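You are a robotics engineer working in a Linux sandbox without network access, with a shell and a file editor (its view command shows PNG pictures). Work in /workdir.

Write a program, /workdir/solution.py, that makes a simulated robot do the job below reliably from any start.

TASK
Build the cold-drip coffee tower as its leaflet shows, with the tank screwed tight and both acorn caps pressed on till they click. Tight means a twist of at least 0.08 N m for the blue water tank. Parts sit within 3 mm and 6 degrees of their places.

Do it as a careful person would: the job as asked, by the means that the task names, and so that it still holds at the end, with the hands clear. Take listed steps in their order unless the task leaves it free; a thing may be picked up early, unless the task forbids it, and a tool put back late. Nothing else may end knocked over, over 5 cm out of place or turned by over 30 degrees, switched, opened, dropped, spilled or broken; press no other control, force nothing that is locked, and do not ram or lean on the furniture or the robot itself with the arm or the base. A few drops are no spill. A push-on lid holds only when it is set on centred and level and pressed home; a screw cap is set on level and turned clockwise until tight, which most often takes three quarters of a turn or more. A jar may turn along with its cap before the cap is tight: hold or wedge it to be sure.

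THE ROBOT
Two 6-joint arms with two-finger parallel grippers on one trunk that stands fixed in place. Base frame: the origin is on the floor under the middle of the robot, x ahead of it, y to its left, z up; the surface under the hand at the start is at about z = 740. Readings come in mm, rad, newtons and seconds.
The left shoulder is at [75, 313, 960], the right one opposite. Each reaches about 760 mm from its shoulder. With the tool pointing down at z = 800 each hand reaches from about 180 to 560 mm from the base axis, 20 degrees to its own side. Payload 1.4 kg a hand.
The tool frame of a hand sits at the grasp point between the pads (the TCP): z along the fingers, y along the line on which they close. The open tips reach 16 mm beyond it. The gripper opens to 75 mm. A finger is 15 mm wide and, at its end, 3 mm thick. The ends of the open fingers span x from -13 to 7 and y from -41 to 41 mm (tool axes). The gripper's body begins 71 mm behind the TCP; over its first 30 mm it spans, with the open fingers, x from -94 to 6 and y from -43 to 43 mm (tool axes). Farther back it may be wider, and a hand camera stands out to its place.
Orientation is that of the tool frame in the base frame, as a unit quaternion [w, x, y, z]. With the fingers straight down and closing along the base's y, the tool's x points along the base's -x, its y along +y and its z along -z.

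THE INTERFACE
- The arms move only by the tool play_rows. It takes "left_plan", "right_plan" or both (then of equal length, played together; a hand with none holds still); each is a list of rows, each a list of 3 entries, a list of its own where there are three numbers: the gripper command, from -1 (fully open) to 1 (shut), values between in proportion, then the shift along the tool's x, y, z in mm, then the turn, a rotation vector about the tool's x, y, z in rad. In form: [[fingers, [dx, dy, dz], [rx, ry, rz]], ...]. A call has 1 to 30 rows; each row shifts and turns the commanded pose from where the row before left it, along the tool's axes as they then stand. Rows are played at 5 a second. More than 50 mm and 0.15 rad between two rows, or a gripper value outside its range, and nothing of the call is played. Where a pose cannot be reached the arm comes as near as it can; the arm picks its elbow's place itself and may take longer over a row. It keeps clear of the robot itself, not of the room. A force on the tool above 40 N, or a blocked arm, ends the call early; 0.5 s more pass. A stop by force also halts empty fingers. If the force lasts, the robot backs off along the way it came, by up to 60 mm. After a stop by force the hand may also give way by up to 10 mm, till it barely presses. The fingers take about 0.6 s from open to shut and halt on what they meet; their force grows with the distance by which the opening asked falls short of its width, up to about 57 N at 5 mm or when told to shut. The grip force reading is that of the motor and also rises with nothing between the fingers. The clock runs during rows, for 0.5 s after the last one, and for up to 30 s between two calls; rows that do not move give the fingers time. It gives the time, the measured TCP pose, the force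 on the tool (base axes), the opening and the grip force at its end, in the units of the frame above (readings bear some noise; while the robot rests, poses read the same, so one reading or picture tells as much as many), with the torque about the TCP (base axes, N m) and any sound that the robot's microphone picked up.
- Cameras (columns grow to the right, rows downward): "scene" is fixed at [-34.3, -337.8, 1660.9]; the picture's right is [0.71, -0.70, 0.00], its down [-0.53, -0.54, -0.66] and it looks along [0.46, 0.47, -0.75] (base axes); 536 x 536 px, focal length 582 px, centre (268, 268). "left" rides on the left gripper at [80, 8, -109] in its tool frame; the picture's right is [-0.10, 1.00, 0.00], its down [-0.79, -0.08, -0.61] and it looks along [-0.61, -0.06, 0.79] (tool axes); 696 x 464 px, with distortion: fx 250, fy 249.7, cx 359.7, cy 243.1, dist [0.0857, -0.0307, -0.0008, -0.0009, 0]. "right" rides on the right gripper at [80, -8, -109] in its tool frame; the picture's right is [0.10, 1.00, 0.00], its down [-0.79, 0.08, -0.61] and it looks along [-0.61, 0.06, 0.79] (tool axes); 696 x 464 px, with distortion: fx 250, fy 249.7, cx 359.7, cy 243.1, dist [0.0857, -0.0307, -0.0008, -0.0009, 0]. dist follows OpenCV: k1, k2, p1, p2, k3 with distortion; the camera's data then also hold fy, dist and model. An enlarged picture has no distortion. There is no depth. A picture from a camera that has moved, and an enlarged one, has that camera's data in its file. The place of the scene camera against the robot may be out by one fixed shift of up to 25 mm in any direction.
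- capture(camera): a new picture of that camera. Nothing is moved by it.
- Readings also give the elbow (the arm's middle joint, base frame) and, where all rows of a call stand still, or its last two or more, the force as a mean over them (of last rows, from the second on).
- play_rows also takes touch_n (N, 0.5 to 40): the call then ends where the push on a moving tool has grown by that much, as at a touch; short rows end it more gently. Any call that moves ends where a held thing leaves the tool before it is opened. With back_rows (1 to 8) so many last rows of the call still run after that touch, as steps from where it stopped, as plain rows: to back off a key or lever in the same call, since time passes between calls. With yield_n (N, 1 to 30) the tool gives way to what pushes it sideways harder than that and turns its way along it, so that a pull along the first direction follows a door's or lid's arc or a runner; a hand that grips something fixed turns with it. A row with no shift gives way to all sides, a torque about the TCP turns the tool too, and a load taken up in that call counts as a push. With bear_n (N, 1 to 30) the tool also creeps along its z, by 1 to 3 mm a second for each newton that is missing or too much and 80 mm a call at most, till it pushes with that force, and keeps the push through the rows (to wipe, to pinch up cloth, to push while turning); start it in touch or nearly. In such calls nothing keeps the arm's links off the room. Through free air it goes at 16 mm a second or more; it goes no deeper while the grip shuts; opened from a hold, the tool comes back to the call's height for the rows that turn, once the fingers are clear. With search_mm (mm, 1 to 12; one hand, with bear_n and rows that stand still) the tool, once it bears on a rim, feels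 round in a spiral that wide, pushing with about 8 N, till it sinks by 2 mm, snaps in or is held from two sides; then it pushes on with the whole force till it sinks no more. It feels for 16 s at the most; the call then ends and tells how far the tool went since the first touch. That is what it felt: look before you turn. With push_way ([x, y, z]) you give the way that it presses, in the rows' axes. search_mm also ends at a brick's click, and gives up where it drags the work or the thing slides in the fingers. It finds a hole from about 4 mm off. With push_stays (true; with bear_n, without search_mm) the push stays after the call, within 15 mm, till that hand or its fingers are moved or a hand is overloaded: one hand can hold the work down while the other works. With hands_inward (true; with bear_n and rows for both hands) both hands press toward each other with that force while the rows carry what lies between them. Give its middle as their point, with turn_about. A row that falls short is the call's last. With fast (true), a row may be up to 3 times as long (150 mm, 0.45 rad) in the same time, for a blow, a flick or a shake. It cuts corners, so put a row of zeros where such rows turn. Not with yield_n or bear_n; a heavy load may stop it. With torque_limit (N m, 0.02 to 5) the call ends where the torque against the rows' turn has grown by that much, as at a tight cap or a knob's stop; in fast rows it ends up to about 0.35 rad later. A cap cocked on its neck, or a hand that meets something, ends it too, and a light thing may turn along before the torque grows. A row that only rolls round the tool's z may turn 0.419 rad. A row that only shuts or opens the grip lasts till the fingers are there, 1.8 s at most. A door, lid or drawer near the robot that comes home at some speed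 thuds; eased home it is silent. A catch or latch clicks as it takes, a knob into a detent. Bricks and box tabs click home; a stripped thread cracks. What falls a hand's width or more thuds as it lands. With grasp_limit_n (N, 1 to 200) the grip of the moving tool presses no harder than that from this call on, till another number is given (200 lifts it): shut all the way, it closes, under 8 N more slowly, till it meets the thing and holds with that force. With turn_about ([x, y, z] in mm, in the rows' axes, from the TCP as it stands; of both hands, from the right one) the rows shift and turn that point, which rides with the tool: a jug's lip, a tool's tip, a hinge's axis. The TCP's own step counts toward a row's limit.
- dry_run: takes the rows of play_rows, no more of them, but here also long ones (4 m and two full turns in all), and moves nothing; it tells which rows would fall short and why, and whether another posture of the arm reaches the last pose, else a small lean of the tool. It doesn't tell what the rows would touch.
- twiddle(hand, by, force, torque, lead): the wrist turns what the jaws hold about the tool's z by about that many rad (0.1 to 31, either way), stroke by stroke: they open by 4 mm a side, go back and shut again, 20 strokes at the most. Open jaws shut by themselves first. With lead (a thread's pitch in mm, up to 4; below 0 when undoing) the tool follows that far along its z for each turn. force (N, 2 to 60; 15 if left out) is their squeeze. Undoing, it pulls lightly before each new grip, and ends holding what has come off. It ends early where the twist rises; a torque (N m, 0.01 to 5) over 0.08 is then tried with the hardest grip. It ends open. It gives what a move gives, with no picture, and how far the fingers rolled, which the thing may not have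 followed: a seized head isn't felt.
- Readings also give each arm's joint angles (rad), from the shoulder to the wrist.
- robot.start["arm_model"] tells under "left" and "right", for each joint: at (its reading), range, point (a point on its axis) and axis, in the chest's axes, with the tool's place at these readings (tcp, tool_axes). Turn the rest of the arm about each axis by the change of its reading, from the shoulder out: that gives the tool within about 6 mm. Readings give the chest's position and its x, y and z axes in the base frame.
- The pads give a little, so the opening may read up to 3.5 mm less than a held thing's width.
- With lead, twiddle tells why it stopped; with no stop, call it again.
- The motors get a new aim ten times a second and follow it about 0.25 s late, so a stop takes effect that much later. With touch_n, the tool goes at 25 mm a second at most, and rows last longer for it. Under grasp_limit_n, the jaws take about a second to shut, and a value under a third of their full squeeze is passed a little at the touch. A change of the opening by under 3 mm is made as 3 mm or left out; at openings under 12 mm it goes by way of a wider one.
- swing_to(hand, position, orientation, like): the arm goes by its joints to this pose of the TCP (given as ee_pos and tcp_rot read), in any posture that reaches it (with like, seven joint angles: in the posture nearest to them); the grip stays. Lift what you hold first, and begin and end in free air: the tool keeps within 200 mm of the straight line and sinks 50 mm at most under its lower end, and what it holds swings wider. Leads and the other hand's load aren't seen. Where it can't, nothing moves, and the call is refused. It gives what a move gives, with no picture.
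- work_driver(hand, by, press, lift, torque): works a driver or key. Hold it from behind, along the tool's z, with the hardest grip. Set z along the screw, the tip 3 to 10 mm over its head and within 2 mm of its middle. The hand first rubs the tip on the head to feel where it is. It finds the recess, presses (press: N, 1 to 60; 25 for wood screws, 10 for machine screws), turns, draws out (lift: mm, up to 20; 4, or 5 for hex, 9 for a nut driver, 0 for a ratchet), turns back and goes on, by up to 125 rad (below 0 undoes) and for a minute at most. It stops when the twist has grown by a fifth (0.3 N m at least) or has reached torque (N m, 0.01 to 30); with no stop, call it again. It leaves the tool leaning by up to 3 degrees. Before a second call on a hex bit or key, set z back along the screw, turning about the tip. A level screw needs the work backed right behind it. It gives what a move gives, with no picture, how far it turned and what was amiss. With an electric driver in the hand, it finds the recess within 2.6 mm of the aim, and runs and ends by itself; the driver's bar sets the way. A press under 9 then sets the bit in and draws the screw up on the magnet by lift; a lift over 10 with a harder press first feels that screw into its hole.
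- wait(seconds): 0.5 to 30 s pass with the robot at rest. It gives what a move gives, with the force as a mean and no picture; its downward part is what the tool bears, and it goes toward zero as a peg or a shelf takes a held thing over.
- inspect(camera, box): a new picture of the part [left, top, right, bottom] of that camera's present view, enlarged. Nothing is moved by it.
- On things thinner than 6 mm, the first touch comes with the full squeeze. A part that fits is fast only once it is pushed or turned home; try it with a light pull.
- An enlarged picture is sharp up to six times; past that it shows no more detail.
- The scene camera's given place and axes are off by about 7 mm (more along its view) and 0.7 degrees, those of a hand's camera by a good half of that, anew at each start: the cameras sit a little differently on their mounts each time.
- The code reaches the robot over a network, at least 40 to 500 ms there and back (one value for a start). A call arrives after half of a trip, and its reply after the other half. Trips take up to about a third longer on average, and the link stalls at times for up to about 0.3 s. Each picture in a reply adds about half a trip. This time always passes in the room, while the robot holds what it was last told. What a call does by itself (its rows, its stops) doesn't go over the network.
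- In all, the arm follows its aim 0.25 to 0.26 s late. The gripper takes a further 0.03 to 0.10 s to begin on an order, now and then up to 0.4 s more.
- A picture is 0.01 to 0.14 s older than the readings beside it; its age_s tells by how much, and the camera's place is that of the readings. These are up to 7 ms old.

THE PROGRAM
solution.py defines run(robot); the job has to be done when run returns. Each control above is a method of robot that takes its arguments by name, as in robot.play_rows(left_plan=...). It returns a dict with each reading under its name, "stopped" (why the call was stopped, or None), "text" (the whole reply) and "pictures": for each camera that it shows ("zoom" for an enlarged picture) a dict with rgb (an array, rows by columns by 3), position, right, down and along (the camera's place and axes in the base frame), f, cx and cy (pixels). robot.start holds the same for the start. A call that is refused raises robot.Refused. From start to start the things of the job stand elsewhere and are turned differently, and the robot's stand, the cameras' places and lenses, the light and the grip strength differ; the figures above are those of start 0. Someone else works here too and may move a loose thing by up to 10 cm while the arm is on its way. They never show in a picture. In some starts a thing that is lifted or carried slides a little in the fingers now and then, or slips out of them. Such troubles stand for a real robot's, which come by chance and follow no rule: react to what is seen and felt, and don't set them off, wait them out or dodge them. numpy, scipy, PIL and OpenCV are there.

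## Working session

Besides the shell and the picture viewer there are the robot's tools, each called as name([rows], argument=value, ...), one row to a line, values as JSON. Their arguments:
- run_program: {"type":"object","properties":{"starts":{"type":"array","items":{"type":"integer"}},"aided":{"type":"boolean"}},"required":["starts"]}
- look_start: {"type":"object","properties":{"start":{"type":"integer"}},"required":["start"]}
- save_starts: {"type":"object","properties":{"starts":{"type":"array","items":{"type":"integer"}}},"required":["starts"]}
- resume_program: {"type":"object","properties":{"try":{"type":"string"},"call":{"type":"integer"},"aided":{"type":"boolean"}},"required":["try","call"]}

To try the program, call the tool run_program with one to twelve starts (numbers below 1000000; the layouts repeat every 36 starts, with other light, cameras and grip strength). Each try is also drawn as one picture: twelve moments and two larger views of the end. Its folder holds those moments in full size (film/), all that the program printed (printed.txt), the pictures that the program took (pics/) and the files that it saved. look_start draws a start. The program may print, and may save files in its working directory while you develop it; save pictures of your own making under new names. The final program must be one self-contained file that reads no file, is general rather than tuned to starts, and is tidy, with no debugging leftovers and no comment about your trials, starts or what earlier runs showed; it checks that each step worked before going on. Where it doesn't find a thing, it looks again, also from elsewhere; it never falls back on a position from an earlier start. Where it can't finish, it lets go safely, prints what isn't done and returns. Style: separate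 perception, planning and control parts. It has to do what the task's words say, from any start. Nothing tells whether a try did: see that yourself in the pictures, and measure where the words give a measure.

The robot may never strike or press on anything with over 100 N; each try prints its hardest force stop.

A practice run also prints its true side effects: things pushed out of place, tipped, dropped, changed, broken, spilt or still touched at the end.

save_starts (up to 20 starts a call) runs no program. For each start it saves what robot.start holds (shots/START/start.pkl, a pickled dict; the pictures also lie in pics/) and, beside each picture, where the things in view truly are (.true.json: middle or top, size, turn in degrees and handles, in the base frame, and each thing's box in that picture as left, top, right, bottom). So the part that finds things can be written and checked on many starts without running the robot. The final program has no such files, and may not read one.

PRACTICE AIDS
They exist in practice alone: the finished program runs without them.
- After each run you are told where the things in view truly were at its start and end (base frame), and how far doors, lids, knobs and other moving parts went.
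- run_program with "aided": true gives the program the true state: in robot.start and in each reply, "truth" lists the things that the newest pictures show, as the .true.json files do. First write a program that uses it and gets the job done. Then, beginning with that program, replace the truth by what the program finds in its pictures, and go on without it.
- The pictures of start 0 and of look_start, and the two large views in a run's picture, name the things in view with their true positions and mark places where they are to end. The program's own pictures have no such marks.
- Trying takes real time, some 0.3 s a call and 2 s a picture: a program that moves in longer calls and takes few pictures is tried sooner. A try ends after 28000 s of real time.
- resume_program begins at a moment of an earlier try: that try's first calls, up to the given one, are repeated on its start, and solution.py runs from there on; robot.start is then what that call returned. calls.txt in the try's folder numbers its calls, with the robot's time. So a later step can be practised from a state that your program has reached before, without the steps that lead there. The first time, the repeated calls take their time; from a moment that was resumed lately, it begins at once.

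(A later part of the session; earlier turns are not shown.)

```bash
cd /workdir && ls && wc -l src/*
```

```text
build.py
dev
mont.py
pics
runs
shots
solution.py
src
src_w8
start0
tmp
   163 src/10_geometry.py
   211 src/20_shapes.py
   112 src/30_kit.py
   158 src/40_perception.py
   178 src/41_fit.py
   146 src/42_calibration.py
    56 src/43_finder.py
   185 src/44_scene.py
   211 src/50_planning.py
   164 src/60_control.py
   454 src/70_job.py
  2038 total
```

```bash
cd /workdir && cat src/70_job.py
```

```text
# ======================================================================================
# The job
# ======================================================================================

# Tool poses (x, y, z, then tilt, heading and roll in degrees) from which the cameras cover the table.
SURVEY = {
    "left": [(300, 330, 980, 10, 60, 10), (380, 270, 940, 0, 20, 0), (330, 190, 1030, 25, 15, -25),
             (370, 70, 950, 5, -35, 0), (480, 140, 960, 15, 25, 20), (430, 200, 1060, 35, -50, -30),
             (480, 330, 950, 15, -40, -20), (470, 460, 960, 20, 50, -10), (330, 380, 1040, 15, -15, 15),
             (360, 500, 950, 5, 5, 0)],
    "right": [(340, -260, 950, 5, 15, 0), (480, -230, 960, 20, 10, -15), (400, -200, 1060, 35, 65, 30),
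              (500, -150, 960, 25, 60, 20), (360, -10, 1000, 15, 50, 15), (450, 20, 970, 25, 10, 0),
              (470, -60, 960, 20, -10, -20), (380, -110, 940, 0, -15, 0), (300, -120, 970, 10, -25, -15),
              (330, -260, 1040, 20, 5, 15)],
}
WHOLE_VIEW, NEAR_VIEW = [0, 0, 696, 464], [165, 0, 555, 260]
PUSH_STEP, HARDEST_PUSH = 3, 30
FIRM_TWIST = 0.14  # N m over the free run; the task asks for 0.08, the rest covers the reading's doubt
MOST_STROKES, MOST_TRIES = 30, 5


def survey_poses(hand):
    return [tool_pose(row[:3], *np.multiply(row[3:], DEG)) for row in SURVEY[hand]]


class Builder:
    def __init__(self, robot):
        self.hands = {name: Hand(name, robot.start) for name in HANDS}
        self.sounds = set()
        self.arms = {name: Arm(robot, hand, list(self.hands.values()), self.sounds) for name, hand in self.hands.items()}
        self.scene = Scene(self.hands)
        self.eyes = Eyes(robot, self.scene)
        self.to_do, self.doubted = list(STEPS), set()
        self.taken_at = {}  # for each thing, its pose when it was picked up
        self.left_by = {}  # for each step, the hand that put its part in, and the tool's pose about the part's foot

    def other(self, arm):
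        return self.arms[OTHER[arm.hand.name]]

    def rest_joints(self, arm):
        return arm.hand.joints_for(tool_pose((290, 420 * SIDE[arm.hand.name], 1020), 15 * DEG, 0))[0]

    def travel(self, arm, joints):
        """Takes an arm to a posture through free air."""
        arm.regain_step()
        route = Planner(self.scene, arm.hand).path(joints)
        if route is None:
            raise Setback(f"no free way for the {arm.hand.name} arm")
        arm.follow(route, Arm.BRISK)
        arm.hand.deviation = np.zeros(6)

    def go(self, arm, joints):
        """Takes an arm to a posture once the other one is out of its way."""
        self.rest(self.other(arm))
        self.travel(arm, joints)

    def rest(self, arm):
        if travel(arm.hand.joints - self.rest_joints(arm)) > 40:
            self.travel(arm, self.rest_joints(arm))

    def survey(self):
        """Calibrates both arms and finds the kit."""
        wide, near = [], []
        self.arms["right"].follow([self.rest_joints(self.arms["right"])], Arm.BRISK)
        for name, arm in self.arms.items():
            for tool in survey_poses(name):
                arm.follow([solve_joints(name, tool)[0]], Arm.BRISK)
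                posture = copy.copy(arm.hand)
                wide.append(self.eyes.view(posture, WHOLE_VIEW))
                near.append(self.eyes.view(posture, NEAR_VIEW))
            locate_camera(arm.hand, wide[-len(SURVEY[name]):])
        self.scene.add_leaflet(Calibration(list(self.hands.values()), wide).solve())
        self.scene.take_stock(near)
        self.persist(self.scene.add_holders)

    def sweep(self, shift):
        """Views of the table from those poses of the survey, shifted, that the arms can take."""
        views = []
        for name, arm in self.arms.items():
            for tool in survey_poses(name) if not self.scene.held_by(arm.hand) else []:
                joints, room = arm.hand.joints_for(shifted(tool, shift))
                if room > Planner.LEAST_ROOM and Planner(self.scene, arm.hand, [self.other(arm).hand]).is_roomy(joints):
                    arm.jaws = -1.0
                    self.go(arm, joints)
                    views.append(self.eyes.view(copy.copy(arm.hand), NEAR_VIEW))
                    self.scene.place_camera(views[-1])
        return views

    def seek(self):
        """Looks from new places till nothing of the kit is missing."""
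        for shift, rigour in (((-15, 25, -10), 1.0), ((20, -30, -25), 0.55)):
            if self.scene.missing():
                self.scene.take_stock(self.sweep(shift), rigour)
        if self.scene.missing():
            raise Setback(f"not found: {', '.join(self.scene.missing())}")
        if BASE not in self.scene.tower:
            self.scene.found_tower()

    def hold(self, arm, thing, doubt):
        """Notes that a thing rides with a hand, and by how much (mm) it may have slid between the jaws."""
        spread = (doubt, 0.4, doubt, 0.4 * doubt, 2 * doubt, 0.6 * doubt)
        thing.settle(thing.pose, spread, arm.hand, arm.hand.pose @ pose(PINCH))

    def check_standing(self, arm, thing, doubt=2.0):
        self.scene.stand(thing, thing.pose, doubt)
        fit = self.eyes.look([arm.hand], apply(thing.pose, thing.shape.skin), [[thing]])
        if fit.support(thing) < 0.5:
            raise Lost(thing)

    def pick(self, arm, thing, tool):
        part = PARTS[thing.name]
        grip = inverse(thing.pose) @ tool
        arm.jaws = 1 - 2 * open_width(thing) / FULL_OPENING
        self.go(arm, arm.hand.joints_for(backed_off(tool))[0])
        self.check_standing(arm, thing)
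        arm.steer(thing.pose @ grip, PINCH, 1.2, 1.0)
        arm.shut(part.squeeze)
        self.check_grip(arm, thing)
        local = inverse(arm.hand.pose) @ thing.pose
        thing.settle(arm.hand.pose @ shifted(local, (0, -apply(local, apply(grip, PINCH))[1], 0)), np.zeros(6))
        self.hold(arm, thing, 2.0)
        self.taken_at[thing] = thing.pose
        arm.slide(shifted(arm.hand.pose, LIFT * UP))
        self.check_held(arm, thing)

    def check_grip(self, arm, thing):
        if not arm.grips(PARTS[thing.name].width):
            raise Lost(thing)

    def check_held(self, arm, thing):
        self.check_grip(arm, thing)
        self.hold(arm, thing, 2.0)
        fit = self.eyes.look([arm.hand], apply(thing.pose, thing.shape.skin), [[thing]])
        if fit.support(thing) < 0.35:
            raise Setback(f"the {thing.name} isn't seen in the hand")

    def look_at_tower(self, arm, thing, step, doubt=1.0):
        """Measures the tower and the part for a step with both cameras; gives the part's way to its seat."""
        self.scene.straighten()
        if thing.parent is arm.hand:
            self.check_grip(arm, thing)
            self.hold(arm, thing, doubt)
        points = np.vstack([apply(frame, thing.shape.skin) for frame in (thing.pose, self.scene.seat(*step)[0])])
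        tower = [part for part in self.scene.tower.values() if part is not thing and part.name not in BURIED]
        fit = self.eyes.look([arm.hand, self.other(arm).hand], points, [tower, [thing]])
        if fit.support(*tower) < 0.3:
            raise Lost(self.scene.tower[BASE])
        if fit.support(thing) < 0.35:
            raise Lost(thing)
        return self.scene.seat(*step)[0][:3, 3] - thing.position

    def watch(self, arm, thing, step, seated):
        """Brings the other hand's camera to where it sees a part's seat from the side, clear of the seated tool."""
        helper, part, (seat, host) = self.other(arm), PARTS[thing.name], self.scene.seat(*step)
        mouth = apply(seat, circle(min(thing.shape.radius, 25), part.depth + 3, 8)[:, :3])
        screens = arm.hand.solids() + [(body.shape, body.pose) for body in self.scene.things if body not in (thing, host)]
        planner = Planner(self.scene, helper.hand)
        swings = np.arange(-60, 61, 30) * DEG if thing.name == "tank" else [0]
        for tool in [backed_off(seated), *(turned(seated, swing * UP, seat[:3, 3]) for swing in swings)]:
            planner.avoid(arm.hand.at(arm.hand.joints_for(tool)[0]))
        joints = planner.watch_post(mouth, screens, (arm.hand.pose @ arm.hand.mount)[:3, 3])
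        if joints is None:
            raise Setback("no place to watch from")
        helper.jaws = -1.0
        self.travel(helper, joints)

    def tool_for(self, arm, thing, step, height):
        """The tool's pose that has a held thing upright at a height over its seat."""
        seat, period = self.scene.seat(*step)[0], PARTS[thing.name].period
        yaw = yaw_of(upright(thing.pose))
        if period:
            yaw += wrapped(yaw_of(seat) - yaw, period)
        return pose(seat[:3, 3] + height * UP, yaw * UP) @ inverse(thing.pose) @ arm.hand.pose

    def station(self, step):
        part = PARTS[step[0]]
        return Station(self.scene.seat(*step)[0], part.depth + HOVER, part.period, True)

    def put_back(self, arm, thing):
        """Returns a held thing to where it was taken from."""
        tool = self.taken_at[thing] @ inverse(thing.pose) @ arm.hand.pose
        self.go(arm, arm.hand.joints_for(shifted(tool, LIFT * UP))[0])
        arm.lower(tool, apply(inverse(arm.hand.pose), thing.position), self.taken_at[thing][2, 3] + HOVER)
        self.scene.stand(thing, self.taken_at[thing])
        self.let_go(arm, thing)

    def carry(self, arm, thing, station):
        """Brings a held thing over a station."""
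        grip = inverse(thing.pose) @ arm.hand.pose
        tool = Planner(self.scene, arm.hand, [thing, self.other(arm).hand]).best_turn(thing, grip, station)[1]
        if tool is None:
            self.put_back(arm, thing)
            raise Setback(f"the {thing.name} can't be put in as it was held")
        rise = station.frame[2, 3] + station.rise - (tool @ inverse(grip))[2, 3]
        self.go(arm, arm.hand.joints_for(shifted(tool, rise * UP))[0])

    def set_down(self, arm, thing, station):
        """Stands a held thing on the table."""
        self.carry(arm, thing, station)
        self.check_held(arm, thing)
        frame = pose(station.frame[:3, 3], upright(thing.pose)[:3, :3])
        tool = frame @ inverse(thing.pose) @ arm.hand.pose
        arm.steer(shifted(tool, 5 * UP), PINCH, 3, 2)
        arm.slide(shifted(tool, -4 * UP), Arm.CREEP)
        self.scene.stand(thing, frame)
        self.let_go(arm, thing)

    def lower(self, arm, thing, step, height):
        """Lowers a held thing to a height over its seat; gives the way that it is then seen to have left."""
        mouth = self.scene.seat(*step)[0][2, 3] + PARTS[thing.name].entry
        arm.lower(self.tool_for(arm, thing, step, height), apply(inverse(arm.hand.pose), thing.position), mouth)
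        return self.look_at_tower(arm, thing, step)

    def insert(self, arm, thing, step):
        """Lowers a held thing into its seat, checking on it just over the mouth, just inside it and at the end."""
        part = PARTS[thing.name]
        self.look_at_tower(arm, thing, step, 2.0)
        arm.slide(self.tool_for(arm, thing, step, part.depth + 13))
        for _ in range(6):
            end = drop_height(thing.name, inverse(thing.pose) @ arm.hand.pose) + part.proud + 0.7
            way = self.lower(arm, thing, step, part.entry + 7)
            if -way[2] > part.entry + 4 and norm(way[:2]) > 1:
                self.lower(arm, thing, step, part.entry + 3)
            way = self.lower(arm, thing, step, max(part.entry - 5, end))
            if end + 1 < -way[2] < part.entry - 2:
                way = self.lower(arm, thing, step, end)
            if -way[2] < end + 1.6 and norm(way[:2]) < 8:
                return
            arm.slide(shifted(arm.hand.pose, max(part.entry + 9 + way[2], 0) * UP))
            self.look_at_tower(arm, thing, step, 2.0)
        raise Setback(f"the {thing.name} doesn't go in")

    def press_home(self, arm, cap):
        """Pushes a held cap down, ever harder, till it clicks."""
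        tool, foot = arm.hand.pose, apply(inverse(arm.hand.pose), cap.position)
        for _ in range(HARDEST_PUSH // PUSH_STEP):
            if not self.sounds & CLICKS:
                arm.bear(PUSH_STEP, foot, tool)
        arm.ease()

    def stroke(self, arm, tool, foot, span, near_seat, idle_twists):
        """Turns the held tank clockwise about its foot, noting the twists of its free run; tells whether it got firm."""
        idle = np.median(idle_twists[-20:] or [0.1])
        count = int(span / ((5 if near_seat else 15) * DEG)) + 1
        twists, firm = [idle], False
        arm.bear(PUSH_STEP * (1 + near_seat), foot, tool)
        while len(twists) <= count and not firm:
            tool = arm.turn(-span / count, foot, tool)
            twists.append(arm.twist())
            firm = min(twists[-2:]) > idle + FIRM_TWIST or twists[-1] > idle + 2 * FIRM_TWIST
        arm.ease()
        idle_twists += [] if firm else twists[1:]
        return firm

    def screw_tight(self, arm, tank, step):
        """Turns the tank on, stroke by stroke, till it is seen down on its seat and holds against the twist."""
        planner = Planner(self.scene, arm.hand, [tank])
        first, last = planner.swing(tank, 1), planner.swing(tank, -1)
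        grip = self.left_by[step][1]
        angle, height, idle_twists = 0.0, tank.position[2] - self.scene.seat(*step)[0][2, 3], []
        for _ in range(MOST_STROKES):
            tool = pose(tank.position, angle * UP) @ grip
            firm = self.stroke(arm, tool, inverse(grip)[:3, 3], angle - last, height < 1.0, idle_twists)
            arm.open(FULL_OPENING)
            height = -self.look_at_tower(arm, tank, step)[2]
            if firm and height < 0.6:
                return
            arm.trace([pose(tank.position, swing * UP) @ grip for swing in np.linspace(last, first, 20)], Arm.BRISK)
            angle = first
            arm.steer(pose(tank.position, angle * UP) @ grip, PINCH, 1.2, 2.0)
            arm.shut(PARTS[tank.name].squeeze)
            self.check_grip(arm, tank)
        raise Setback("the tank doesn't get tight")

    def let_go(self, arm, thing):
        if arm.jaws > 0.99:
            arm.ease()
            arm.shut(3)
            arm.open(open_width(thing))
        arm.rise()
        arm.slide(backed_off(arm.hand.pose))

    def fasten(self, arm, thing, step):
        """Fastens a part that is held in its seat, if it needs that, and lets go of it."""
        if thing.name == "acorn cap":
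            self.press_home(arm, thing)
        if thing.name == "tank":
            self.screw_tight(arm, thing, step)
        self.let_go(arm, thing)

    def check_seated(self, arm, thing, step):
        """Checks that a part sits in its seat; one that stands too high counts as loose again."""
        height = -self.look_at_tower(arm, thing, step)[2]
        if height > PARTS[thing.name].proud + 2:
            self.scene.stand(self.scene.tower.pop(step), thing.pose)
            raise Setback(f"the {thing.name} isn't down in its seat")
        if thing.name == "acorn cap" and height > 0.5 and not self.sounds & CLICKS:
            raise Setback("the acorn cap hasn't clicked")

    def draw(self, arm, shelf, pull):
        """Draws a shelf along its tray by its middle hole."""
        tool = Planner(self.scene, arm.hand, [shelf]).hook(shelf, pull)
        if tool is None:
            raise Setback(f"the {shelf.name} is out of reach")
        grip = inverse(shelf.pose) @ tool
        arm.jaws = -1.0
        self.go(arm, arm.hand.joints_for(shifted(tool, 35 * UP))[0])
        self.check_standing(arm, shelf)
        arm.shut(10)
        arm.steer(shifted(shelf.pose @ grip, 14 * UP), PINCH, 1.5, 3)
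        arm.steer(shelf.pose @ grip, PINCH, 3, 1.5, tries=4)
        arm.slide(shifted(shelf.pose @ grip, pull))
        self.scene.stand(shelf, shifted(shelf.pose, pull))
        arm.slide(shifted(arm.hand.pose, 45 * UP))
        arm.open(FULL_OPENING)
        self.check_standing(arm, shelf, 6)

    def relay(self, thing, step):
        """Brings a thing to where the left hand can take it."""
        name, end = step
        if name == "square-hole shelf" and thing.position[2] > TABLE_Z + 6:
            near_end = min(apply(self.scene.tray, [(0, 63, 12), (0, -63, 12)]), key=lambda end: end[0])
            if norm(near_end - thing.position) > 30:
                return self.draw(self.arms["left"], thing, (near_end - thing.position) * LEVEL)
        if name.endswith("post"):
            if end < 0:
                raise Setback(f"the {name} is out of reach")
            self.build((name, -end))
            post = self.scene.tower.pop((name, -end))
            return self.scene.stand(post, post.pose)
        for arm in reversed(self.arms.values()):
            planner = Planner(self.scene, arm.hand, [thing, self.other(arm).hand])
            for station in planner.free_spots(thing)[:40] if planner.best_grip(thing) is not None else []:
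                tool = planner.best_grip(thing, station)
                if tool is not None:
                    self.pick(arm, thing, tool)
                    return self.set_down(arm, thing, station)
        raise Setback(f"the {name} is out of reach")

    def fetch(self, step):
        """Takes the part for a step into a hand that can put it in, unless one has it already."""
        for arm in self.arms.values():
            for thing in self.scene.held_by(arm.hand):
                return arm, thing
        for _ in range(3):
            things = sorted(self.scene.loose(step[0]), key=lambda thing: norm(thing.position - SHOULDER["left"]))
            for arm, thing in itertools.product(self.arms.values(), things):
                tool = Planner(self.scene, arm.hand, [thing, self.other(arm).hand]).best_grip(thing, self.station(step))
                if tool is not None:
                    self.pick(arm, thing, tool)
                    return arm, thing
            self.relay(things[0], step)
        raise Setback(f"the {step[0]} is out of reach")

    def put_in(self, step):
        """Brings the part for a step into its seat, and keeps hold of it."""
        arm, thing = self.fetch(step)
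        self.carry(arm, thing, self.station(step))
        self.watch(arm, thing, step, self.tool_for(arm, thing, step, 0))
        self.insert(arm, thing, step)
        self.left_by[step] = arm.hand.name, shifted(self.tool_for(arm, thing, step, 0), -self.scene.seat(*step)[0][:3, 3])
        self.scene.tower[step] = thing
        self.scene.straighten()
        self.fasten(arm, thing, step)

    def come_back(self, step):
        """Looks afresh at a part that is in the tower already, and takes hold of it if it has to be fastened."""
        name, grip = self.left_by[step]
        arm, thing = self.arms[name], self.scene.tower[step]
        arm.jaws = 1 - 2 * open_width(thing) / FULL_OPENING
        self.go(arm, arm.hand.joints_for(backed_off(shifted(grip, thing.position)))[0])
        self.watch(arm, thing, step, shifted(grip, thing.position))
        self.look_at_tower(arm, thing, step)
        if PARTS[thing.name].proud:
            arm.steer(shifted(grip, thing.position), PINCH, 1.2, 1.0)
            arm.shut(PARTS[thing.name].squeeze)
            self.check_grip(arm, thing)
            self.fasten(arm, thing, step)

    def build(self, step):
        self.sounds -= CLICKS
        if step in self.scene.tower:
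            self.come_back(step)
        else:
            self.put_in(step)
        self.check_seated(self.arms[self.left_by[step][0]], self.scene.tower[step], step)

    def get_clear(self, arm):
        """Draws a hand back into free air: upward with what it still holds, else open and backward."""
        arm.call("wait", seconds=1)
        for thing in self.scene.held_by(arm.hand):
            if not arm.grips(PARTS[thing.name].width):
                self.scene.forget(thing)
        away = shifted(arm.hand.pose, LIFT * UP)
        if not self.scene.held_by(arm.hand):
            arm.open(min(arm.hand.opening + 2 * JAW_GAP * (arm.jaws > 0.99), FULL_OPENING))
            away = backed_off(arm.hand.pose)
        if not Planner(self.scene, arm.hand).is_roomy(arm.hand.joints):
            tools = [blend(arm.hand.pose, away, share) for share in (1, 0.7, 0.4)]
            arm.slide(next((tool for tool in tools if arm.hand.joints_for(tool)[1] > 0.02), arm.hand.pose))

    def recover(self, setback):
        """Gives up what isn't where it was taken to be, a part of the tower at the second time; gets the hands clear."""
        if isinstance(setback, Lost) and not isinstance(setback.thing.parent, Hand):
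            if setback.thing in self.doubted or setback.thing not in self.scene.tower.values():
                self.scene.forget(setback.thing)
            self.doubted.add(setback.thing)
        for arm in self.arms.values():
            self.get_clear(arm)

    def persist(self, action):
        """Does something once the whole kit is found, and tries again after setbacks."""
        trouble, self.doubted = None, set()
        for _ in range(MOST_TRIES):
            try:
                if trouble:
                    print(f"Trying again: {trouble}.")
                    self.recover(trouble)
                self.seek()
                return action()
            except Setback as setback:
                trouble = setback
        raise trouble

    def assemble(self):
        """Takes the leaflet's steps in turn; if a cap is heard to come off, the caps are pressed home again."""
        for _ in range(2 * len(STEPS)):
            if not self.to_do:
                return
            self.persist(lambda: self.build(self.to_do[0]))
            self.to_do[:1] = [step for step in self.scene.tower if step[0] == "acorn cap" and POP in self.sounds]
            self.sounds.clear()

    def withdraw(self):
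        """Empties both hands and parks them."""
        for arm in self.arms.values():
            self.get_clear(arm)
            for thing in self.scene.held_by(arm.hand):
                self.put_back(arm, thing)
        for arm in reversed(self.arms.values()):
            self.rest(arm)


def run(robot):
    builder = Builder(robot)
    for stages in ((builder.survey, builder.assemble), (builder.withdraw,)):
        try:
            for stage in stages:
                stage()
        except Exception as trouble:
            print(f"Stopped: {trouble}.")
    print(f"Not done: {', '.join(name for name, _ in builder.to_do)}." if builder.to_do else "The tower is built.")
```

```bash
cd /workdir && cat src/60_control.py && cat src/30_kit.py
```

```text
# ======================================================================================
# Control: the joints are springs with friction, so the command has to lead the wanted pose
# ======================================================================================

CLICKS, POP = {"snap", "click"}, "pop"  # what is heard when a cap goes home, and when it comes off


class Arm:
    """Moves one hand by rows, and keeps track of the joint angles that it is commanded to."""
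    STIFFNESS = np.array([80.0, 80.0, 80.0, 10.0, 10.0, 10.0]) * 1000
    FRICTION_LAG = np.array([4.0, 12.0, 7.0, 7.0, 4.0, 4.0]) / 1000
    BRISK, GENTLE, CREEP = 36.0, 12.0, 4.0  # mm a row
    GAIN = 0.45  # the share of a miss that one call corrects
    STRIDE = 2.5  # a step down
    STALL, STALL_IN_AIR = 11.0, 25.0  # how far the command may go down while the tool stands still
    TURN_WEIGHT = 2.5  # what a turn of the tool counts against a turn of a joint
    MM_PER_RAD = 300.0
    MOST_ROWS = 30

    def __init__(self, robot, hand, hands, sounds):
        self.robot, self.hand, self.hands, self.sounds = robot, hand, hands, sounds
        self.command, self.jaws, self.in_step, self.trim = hand.joints, -1.0, True, np.zeros(6)

    def call(self, control, **arguments):
        try:
            reply = getattr(self.robot, control)(**arguments)
        except self.robot.Refused as refusal:
            raise Setback(f"the {self.hand.name} arm refused a move: {refusal}") from refusal
        for hand in self.hands:
            hand.read(reply)
        self.sounds.update(sound for sound in (*CLICKS, POP) if sound in str(reply.get("heard")))
        return reply

    def steps(self, route):
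        """The tool's steps, in its own axes, between sets of joint angles."""
        tools = [forward(self.hand.name, joints) for joints in route]
        return [inverse(first) @ last for first, last in zip(tools, tools[1:])]

    def play(self, commands, **options):
        """Plays a row for each set of joint angles; a call that ends early leaves the command where the arm is."""
        name, commands = self.hand.name, np.clip(commands, JOINT_LOW + 0.005, JOINT_HIGH - 0.005)
        for start in range(0, len(commands), self.MOST_ROWS):
            some = commands[start:start + self.MOST_ROWS]
            rows = [[self.jaws, step[:3, 3].tolist(), rotvec(step).tolist()] for step in self.steps([self.command, *some])]
            reply = self.call("play_rows", **{f"{name}_plan": rows}, **options)
            self.command = some[-1]
            if reply["stopped"] or "out of reach" in reply["text"]:
                self.command, self.in_step = self.hand.joints, False
                raise Setback(f"the {name} arm stopped: {reply['stopped'] or 'out of reach'}")

    def follow(self, route, pace):
        """Goes through sets of joint angles, easing in and out."""
        route = np.vstack([np.linspace(first, last, 8) for first, last in zip([self.command, *route], route)])
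        lengths = [max(norm(step[:3, 3]), self.MM_PER_RAD * norm(rotvec(step))) for step in self.steps(route)]
        marks = np.r_[0, np.cumsum(np.add(lengths, 1e-6))]
        count = int(marks[-1] / pace) + 3
        strides = np.minimum(np.minimum(np.arange(count), np.arange(count)[::-1]) + 1, 3)
        reached = np.cumsum(strides) / strides.sum() * marks[-1]
        self.play(np.array([np.interp(reached, marks, angles) for angles in route.T]).T)

    def regain_step(self):
        """Makes the command known again after a call has ended early; the hand has to be in free air."""
        if not self.in_step:
            tool = forward(self.hand.name, self.hand.joints)
            self.command, self.in_step = self.hand.joints, True
            self.call("swing_to", hand=self.hand.name, position=tool[:3, 3].tolist(),
                      orientation=np.roll(Rotation.from_matrix(tool[:3, :3]).as_quat(), 1).tolist(),
                      like=np.insert(self.hand.joints, 2, 0).tolist())

    def trace(self, tools, pace):
        """Goes through poses, leading each joint by its friction and by what it has lately fallen short."""
        route = np.array([self.hand.joints_for(tool)[0] for tool in tools])
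        self.follow(route + self.trim + self.FRICTION_LAG * np.tanh(np.gradient(route, axis=0) * len(route) / 0.005), pace)
        self.trim = self.trim + 0.15 * np.clip(route[-1] - self.hand.joints, -0.012, 0.012)

    def slide(self, tool, pace=GENTLE):
        """Goes in a straight line to a pose."""
        self.trace([blend(self.hand.pose, tool, share) for share in np.linspace(0, 1, 6)], pace)

    def jacobian(self, point):
        """How a point that rides with the tool moves with the joints."""
        twists = self.hand.joint_twists()
        return twists[:3] + np.cross(twists[3:].T, apply(self.hand.pose, point)).T

    def correction(self, shift, point, tool):
        """A small change of the joints that shifts a point on the tool, while the tool turns toward a pose."""
        rows = np.vstack([self.jacobian(point), self.TURN_WEIGHT * self.hand.joint_twists()[3:]])
        wanted = np.r_[shift, self.TURN_WEIGHT * self.GAIN * rotvec(tool @ inverse(self.hand.pose))]
        return np.linalg.solve(rows.T @ rows + np.eye(6), rows.T @ wanted)

    def nudge(self, shift, point, tool):
        self.play([self.command + self.correction(shift, point, tool)])

    def bear(self, push, point, tool):
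        """Pushes down harder by some newtons at a point on the tool, and keeps it over where a pose has it."""
        lead = -push * self.jacobian(point)[2] / self.STIFFNESS
        self.follow([self.command + lead + self.correction(self.GAIN * self.miss(tool, point) * LEVEL, point, tool)], self.GENTLE)

    def turn(self, angle, point, tool):
        """Turns the tool on from a pose about the upright through a point on it, and gives the new pose."""
        goal = turned(tool, angle * UP, apply(tool, point))
        step = self.hand.joints_for(goal)[0] - self.hand.joints_for(tool)[0]
        self.follow([self.command + step + self.correction(self.GAIN * self.miss(tool, point) * LEVEL, point, tool)], self.BRISK)
        return goal

    def miss(self, tool, point):
        """The way from a point on the tool to where a pose has it."""
        return apply(tool, point) - apply(self.hand.pose, point)

    def steer(self, tool, point, across, high, tries=14):
        """Brings a point on the tool to where a pose has it, within tolerances across and in height."""
        self.slide(tool)
        for _ in range(tries):
            miss = self.miss(tool, point)
            if norm(miss[:2]) < across and abs(miss[2]) < high:
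                return True
            self.nudge(miss * (0.6, 0.6, 0.9), point, tool)
        return False

    def lower(self, tool, point, mouth):
        """Lowers a point on the tool to where a pose has it, most closely on line at the height of a mouth.

        Where something holds it up, it stops and takes the push off again. Tells whether it got there.
        """
        lowest, behind = np.inf, 0.0
        for _ in range(50):
            miss, height = self.miss(tool, point), apply(self.hand.pose, point)[2] - mouth
            if miss[2] > -0.5:
                return True
            if height < lowest - 1.2:
                lowest, behind = height, 0.0
            if behind > (self.STALL if height < 2 else self.STALL_IN_AIR):
                break
            stride = self.STRIDE * (norm(miss[:2]) < 0.9 + 0.3 * abs(height))
            self.nudge(self.GAIN * miss * LEVEL - stride * UP, point, tool)
            behind += stride
        self.nudge(behind * UP, point, tool)
        return False

    def ease(self):
        """Takes all push and twist off the tool."""
        self.follow([self.hand.joints], self.GENTLE)

    def rise(self):
        """Lifts the tool a little by the shoulder alone, so that it can't dip on the way."""
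        self.play([self.command - [0, 1.8 * self.FRICTION_LAG[1], 0, 0, 0, 0]])

    def twist(self):
        """The clockwise twist (N m) about the upright that the last joint puts out, its own friction included."""
        lead = self.command[5] - self.hand.joints[5]
        return -self.STIFFNESS[5] / 1000 * lead / self.hand.joint_twists()[5, 5]

    def grips(self, width):
        return -4.5 < self.hand.opening - width < 2.5 and self.hand.squeeze > 4

    def open(self, width):
        self.jaws = 1 - 2 * width / FULL_OPENING
        self.play([self.command], grasp_limit_n=200)

    def shut(self, squeeze):
        self.jaws = 1.0
        self.play([self.command] * 2, grasp_limit_n=squeeze)


# ======================================================================================
# The kit and the hands
# ======================================================================================

POST_X = 64.0
PLAY = 0.6
JAW_GAP = 7.0
DOME_CENTRE = 11.3
DOME = [(8.45 * np.cos(angle), DOME_CENTRE + 8.45 * np.sin(angle)) for angle in np.arange(0, 90, 15) * DEG]
SHAPES = {
    "base": Plate(179, 99.5, 26, 7.7, [(-POST_X, 6.4, 16, False), (POST_X, 6.4, 16, False), (0, 28.3, 16, False)]),
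    "round-hole shelf": Plate(159.5, 57.5, 10, 4.5,
                              [(-POST_X, 5.6, 10, False), (POST_X, 5.6, 10, False), (0, 24.5, 10, False)]),
    "square-hole shelf": Plate(159.5, 47.5, 10, 4.5,
                               [(-POST_X, 5.6, 10, False), (POST_X, 5.6, 10, False), (0, 9.5, 10, True)]),
    "rack": Plate(230, 52, 22, 4.4),
    "block": Plate(160, 55, 40, 4),
    "cork pad": Lathe([(0, 0), (25.9, 0), (27.4, 1.5), (27.4, 7.8), (26.2, 9), (0, 9)], [3]),
    "carafe": Lathe([(0, 0), (24.8, 0), (27.25, 2.6), (27.25, 42), (21, 54), (21, 60), (18.2, 60), (18.2, 54),
                     (24.45, 41.3), (24.45, 4), (0, 4)], [5, 6], clear=True),
    "funnel": Lathe([(4.9, 0), (16, 0), (17.4, 1.4), (17.4, 8), (23, 8), (23, 20), (4.9, 8)], [5, 6]),
    "two-pin post": Lathe([(0, 0), (3.8, 0), (5, 1.2), (5, 14), (9, 14), (9, 98), (5, 98), (5, 120.8), (3.8, 122),
                           (0, 122)], [5, 7]),
    "collar": Lathe([(21.45, 0), (22.7, 0), (23.9, 1.2), (23.9, 7), (28, 7), (28, 15), (22.55, 15), (21.45, 11.5)],
                    [5, 6]),
    "cup": Lathe([(0, 0), (18.8, 0), (20.8, 2), (20.8, 24), (26, 24), (26, 60), (23.1, 60), (23.1, 27), (18, 27),
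                  (18, 4), (0, 4)], [5, 6], clear=True),
    "filter": Lathe([(0, 0), (16.3, 0), (17.3, 1), (17.3, 3), (2.5, 3), (2.5, 36), (6, 36), (6, 49), (5, 50), (0, 50)],
                    [3, 7]),
    "dish": Lathe([(5.9, 0), (21.3, 0), (22.5, 1.3), (22.5, 6), (26, 6), (26, 15), (23.35, 15), (22.2, 8.8), (5.9, 7)],
                  [5, 6, 8]),
    "socket post": Lathe([(0, 0), (9, 0), (9, 86), (5, 86), (5, 103.8), (3.8, 105), (0, 105)], [2, 4]),
    "acorn cap": Lathe([(0, 0), (8.45, 0), *DOME, (0, 19.75)], [2]),
    "valve": Keyed([(0, 0), (1.5, 0), (3.5, 9), (3.5, 31), (14, 31), (14, 46), (9.5, 46), (9.5, 33), (0, 33)],
                   [5, 6], 8.9, 11, 31),
    "tank": Lathe([(0, 0), (9, 0), (9, 10), (28.05, 10), (28.05, 60.7), (25.2, 60.7), (25.2, 14), (0, 14)], [4, 5],
                  clear=True),
    "lid": Lathe([(0, 0), (23.1, 0), (24.6, 1.5), (24.6, 6), (28, 6), (28, 10), (27, 11), (7, 11), (7, 22.5),
                  (5.5, 24), (0, 24)], [5, 8]),
}

RACKED = [("two-pin post", 90, 8), ("two-pin post", 30, 8), ("socket post", -30, 6), ("socket post", -90, 6)]
TRAY = [cuboid((-58, 58), (-80, 80), (0, 4)), cuboid((-47, -37), (-80, 80), (0, 12)), cuboid((37, 47), (-80, 80), (0, 12))]
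CORK_STAND = Lathe([(0, 0), (25, 0), (25, 12), (0, 12)])


class Part(NamedTuple):
    host: str  # the part of the tower that takes it
    seat: float  # the height of its foot over its host's foot
    width: float  # what it measures between the jaws
    tips: tuple  # heights over its foot at which the fingertips may end, the best first
    squeeze: float
    period: float = 0.0  # the turn that brings it onto itself; 0 if it is round
    rim: float = -np.inf  # the height over its seated foot at which the fingertips would meet the tower
    lead: float = 0.0  # how far it goes into its host before the fit gets close
    proud: float = 0.0  # how far it may stand above its seat till it is pressed or screwed home
    gap: float = JAW_GAP  # how far each open jaw stands off it

    @property
    def depth(self):
        """How far above its seat it is clear of its host."""
        return SHAPES[self.host].height - self.seat

    @property
    def entry(self):
        """How far above its seat it has to be centred."""
        return self.depth - self.lead


PARTS = {
    "cork pad": Part("base", 10, 54.8, (4.5,), 20, rim=16),
    "carafe": Part("base", 19, 54.5, (24,), 20),
    "funnel": Part("carafe", 52, 46, (10,), 20),
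    "two-pin post": Part("base", 12, 18, (68, 76), 30),
    "round-hole shelf": Part("two-pin post", 98, 57.5, (-2, -5, 2), 35, np.pi),
    "collar": Part("round-hole shelf", 3, 56, (9.5,), 25, rim=7),
    "cup": Part("collar", -9, 52, (40,), 20),
    "filter": Part("cup", 4, 12, (39,), 20, lead=33, gap=4),
    "dish": Part("cup", 54, 52, (8,), 20, rim=6),
    "socket post": Part("two-pin post", 108, 18, (56, 64), 30),
    "square-hole shelf": Part("socket post", 86, 47.5, (-2, -5, 2), 35, np.pi),
    "acorn cap": Part("socket post", 96, 16.9, (4,), 55, rim=0, proud=1.5),
    "valve": Part("square-hole shelf", -21, 28, (34,), 30, np.pi / 2, rim=31, lead=9),
    "tank": Part("valve", 37.5, 56.1, (38,), 15, proud=4.5),
    "lid": Part("tank", 54.7, 14, (13.5,), 25),
}
POSTS = ("two-pin post", "socket post")
PAIRED = (*POSTS, "acorn cap")
BURIED = ("cork pad", "filter")
# The leaflet's steps: each part, and the end of the tower that it goes to (0 for the middle).
BASE = ("base", 0)
STEPS = [(name, end) for name in PARTS for end in ((1, -1) if name in PAIRED else (0,))]

# A finger in tool axes, with y counted outward from its pad.
FINGER_END = [(7, 0, 16), (7, 3, 16), (-5, 0, 16), (-5, 3, 16), (-19, 0, 0), (-19, 5, 0),
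              (7, 0, -11), (7, 7, -11), (-27, 0, -11), (-27, 7, -11)]
FINGER_ROOT = [(7, 0, -11), (7, 7, -11), (-27, 0, -11), (-27, 7, -11), (7, 23.5, -50), (-90, 23.5, -53), (-90, 4, -53),
               (7, 4.5, -66), (7, 23.5, -66), (-93, 4.5, -66), (-93, 23.5, -66)]
FINGERS = {side: [Convex(np.multiply(FINGER_END, [1, side, 1]), 5), Convex(np.multiply(FINGER_ROOT, [1, side, 1]), 11)]
           for side in (-1, 1)}
PALM = [cuboid((-94, 7), (-45, 45), (-92, -62)), cuboid((-76, -12), (-32, 32), (-200, -92), 20),
        cuboid((-12, 80), (-12, 12), (-135, -117))]
LINKS = [cuboid((-45, 310), (-45, 45), (-45, 45), 45), cuboid((-35, 285), (-35, 35), (-35, 70), 30),
         cuboid((-35, 105), (-36, 36), (-40, 40), 25)]
PINCH = np.array([2.0, 0.0, 14.0])
CAMERA_CASE = cuboid((-21, 21), (-17, 17), (-28, -0.5))
# The edges that the left camera sees on its own open gripper; the right one is its mirror image.
GRIPPER_EDGES = [[(7, 40.7, 13.3), (7, 44.7, -9.6)], [(7, -40.6, 13.3), (7, -44.6, -9.6)],
                 [(7, 46.8, -15.3), (7, 60.1, -47.3)], [(7, -46.7, -15.3), (7, -60.1, -47.3)],
                 [(7, 8, -62.4), (7, 25, -62.4)], [(7, 34, -67.3), (7, 57, -67.3)], [(7, -44, -61), (7, -59, -61)]]
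```

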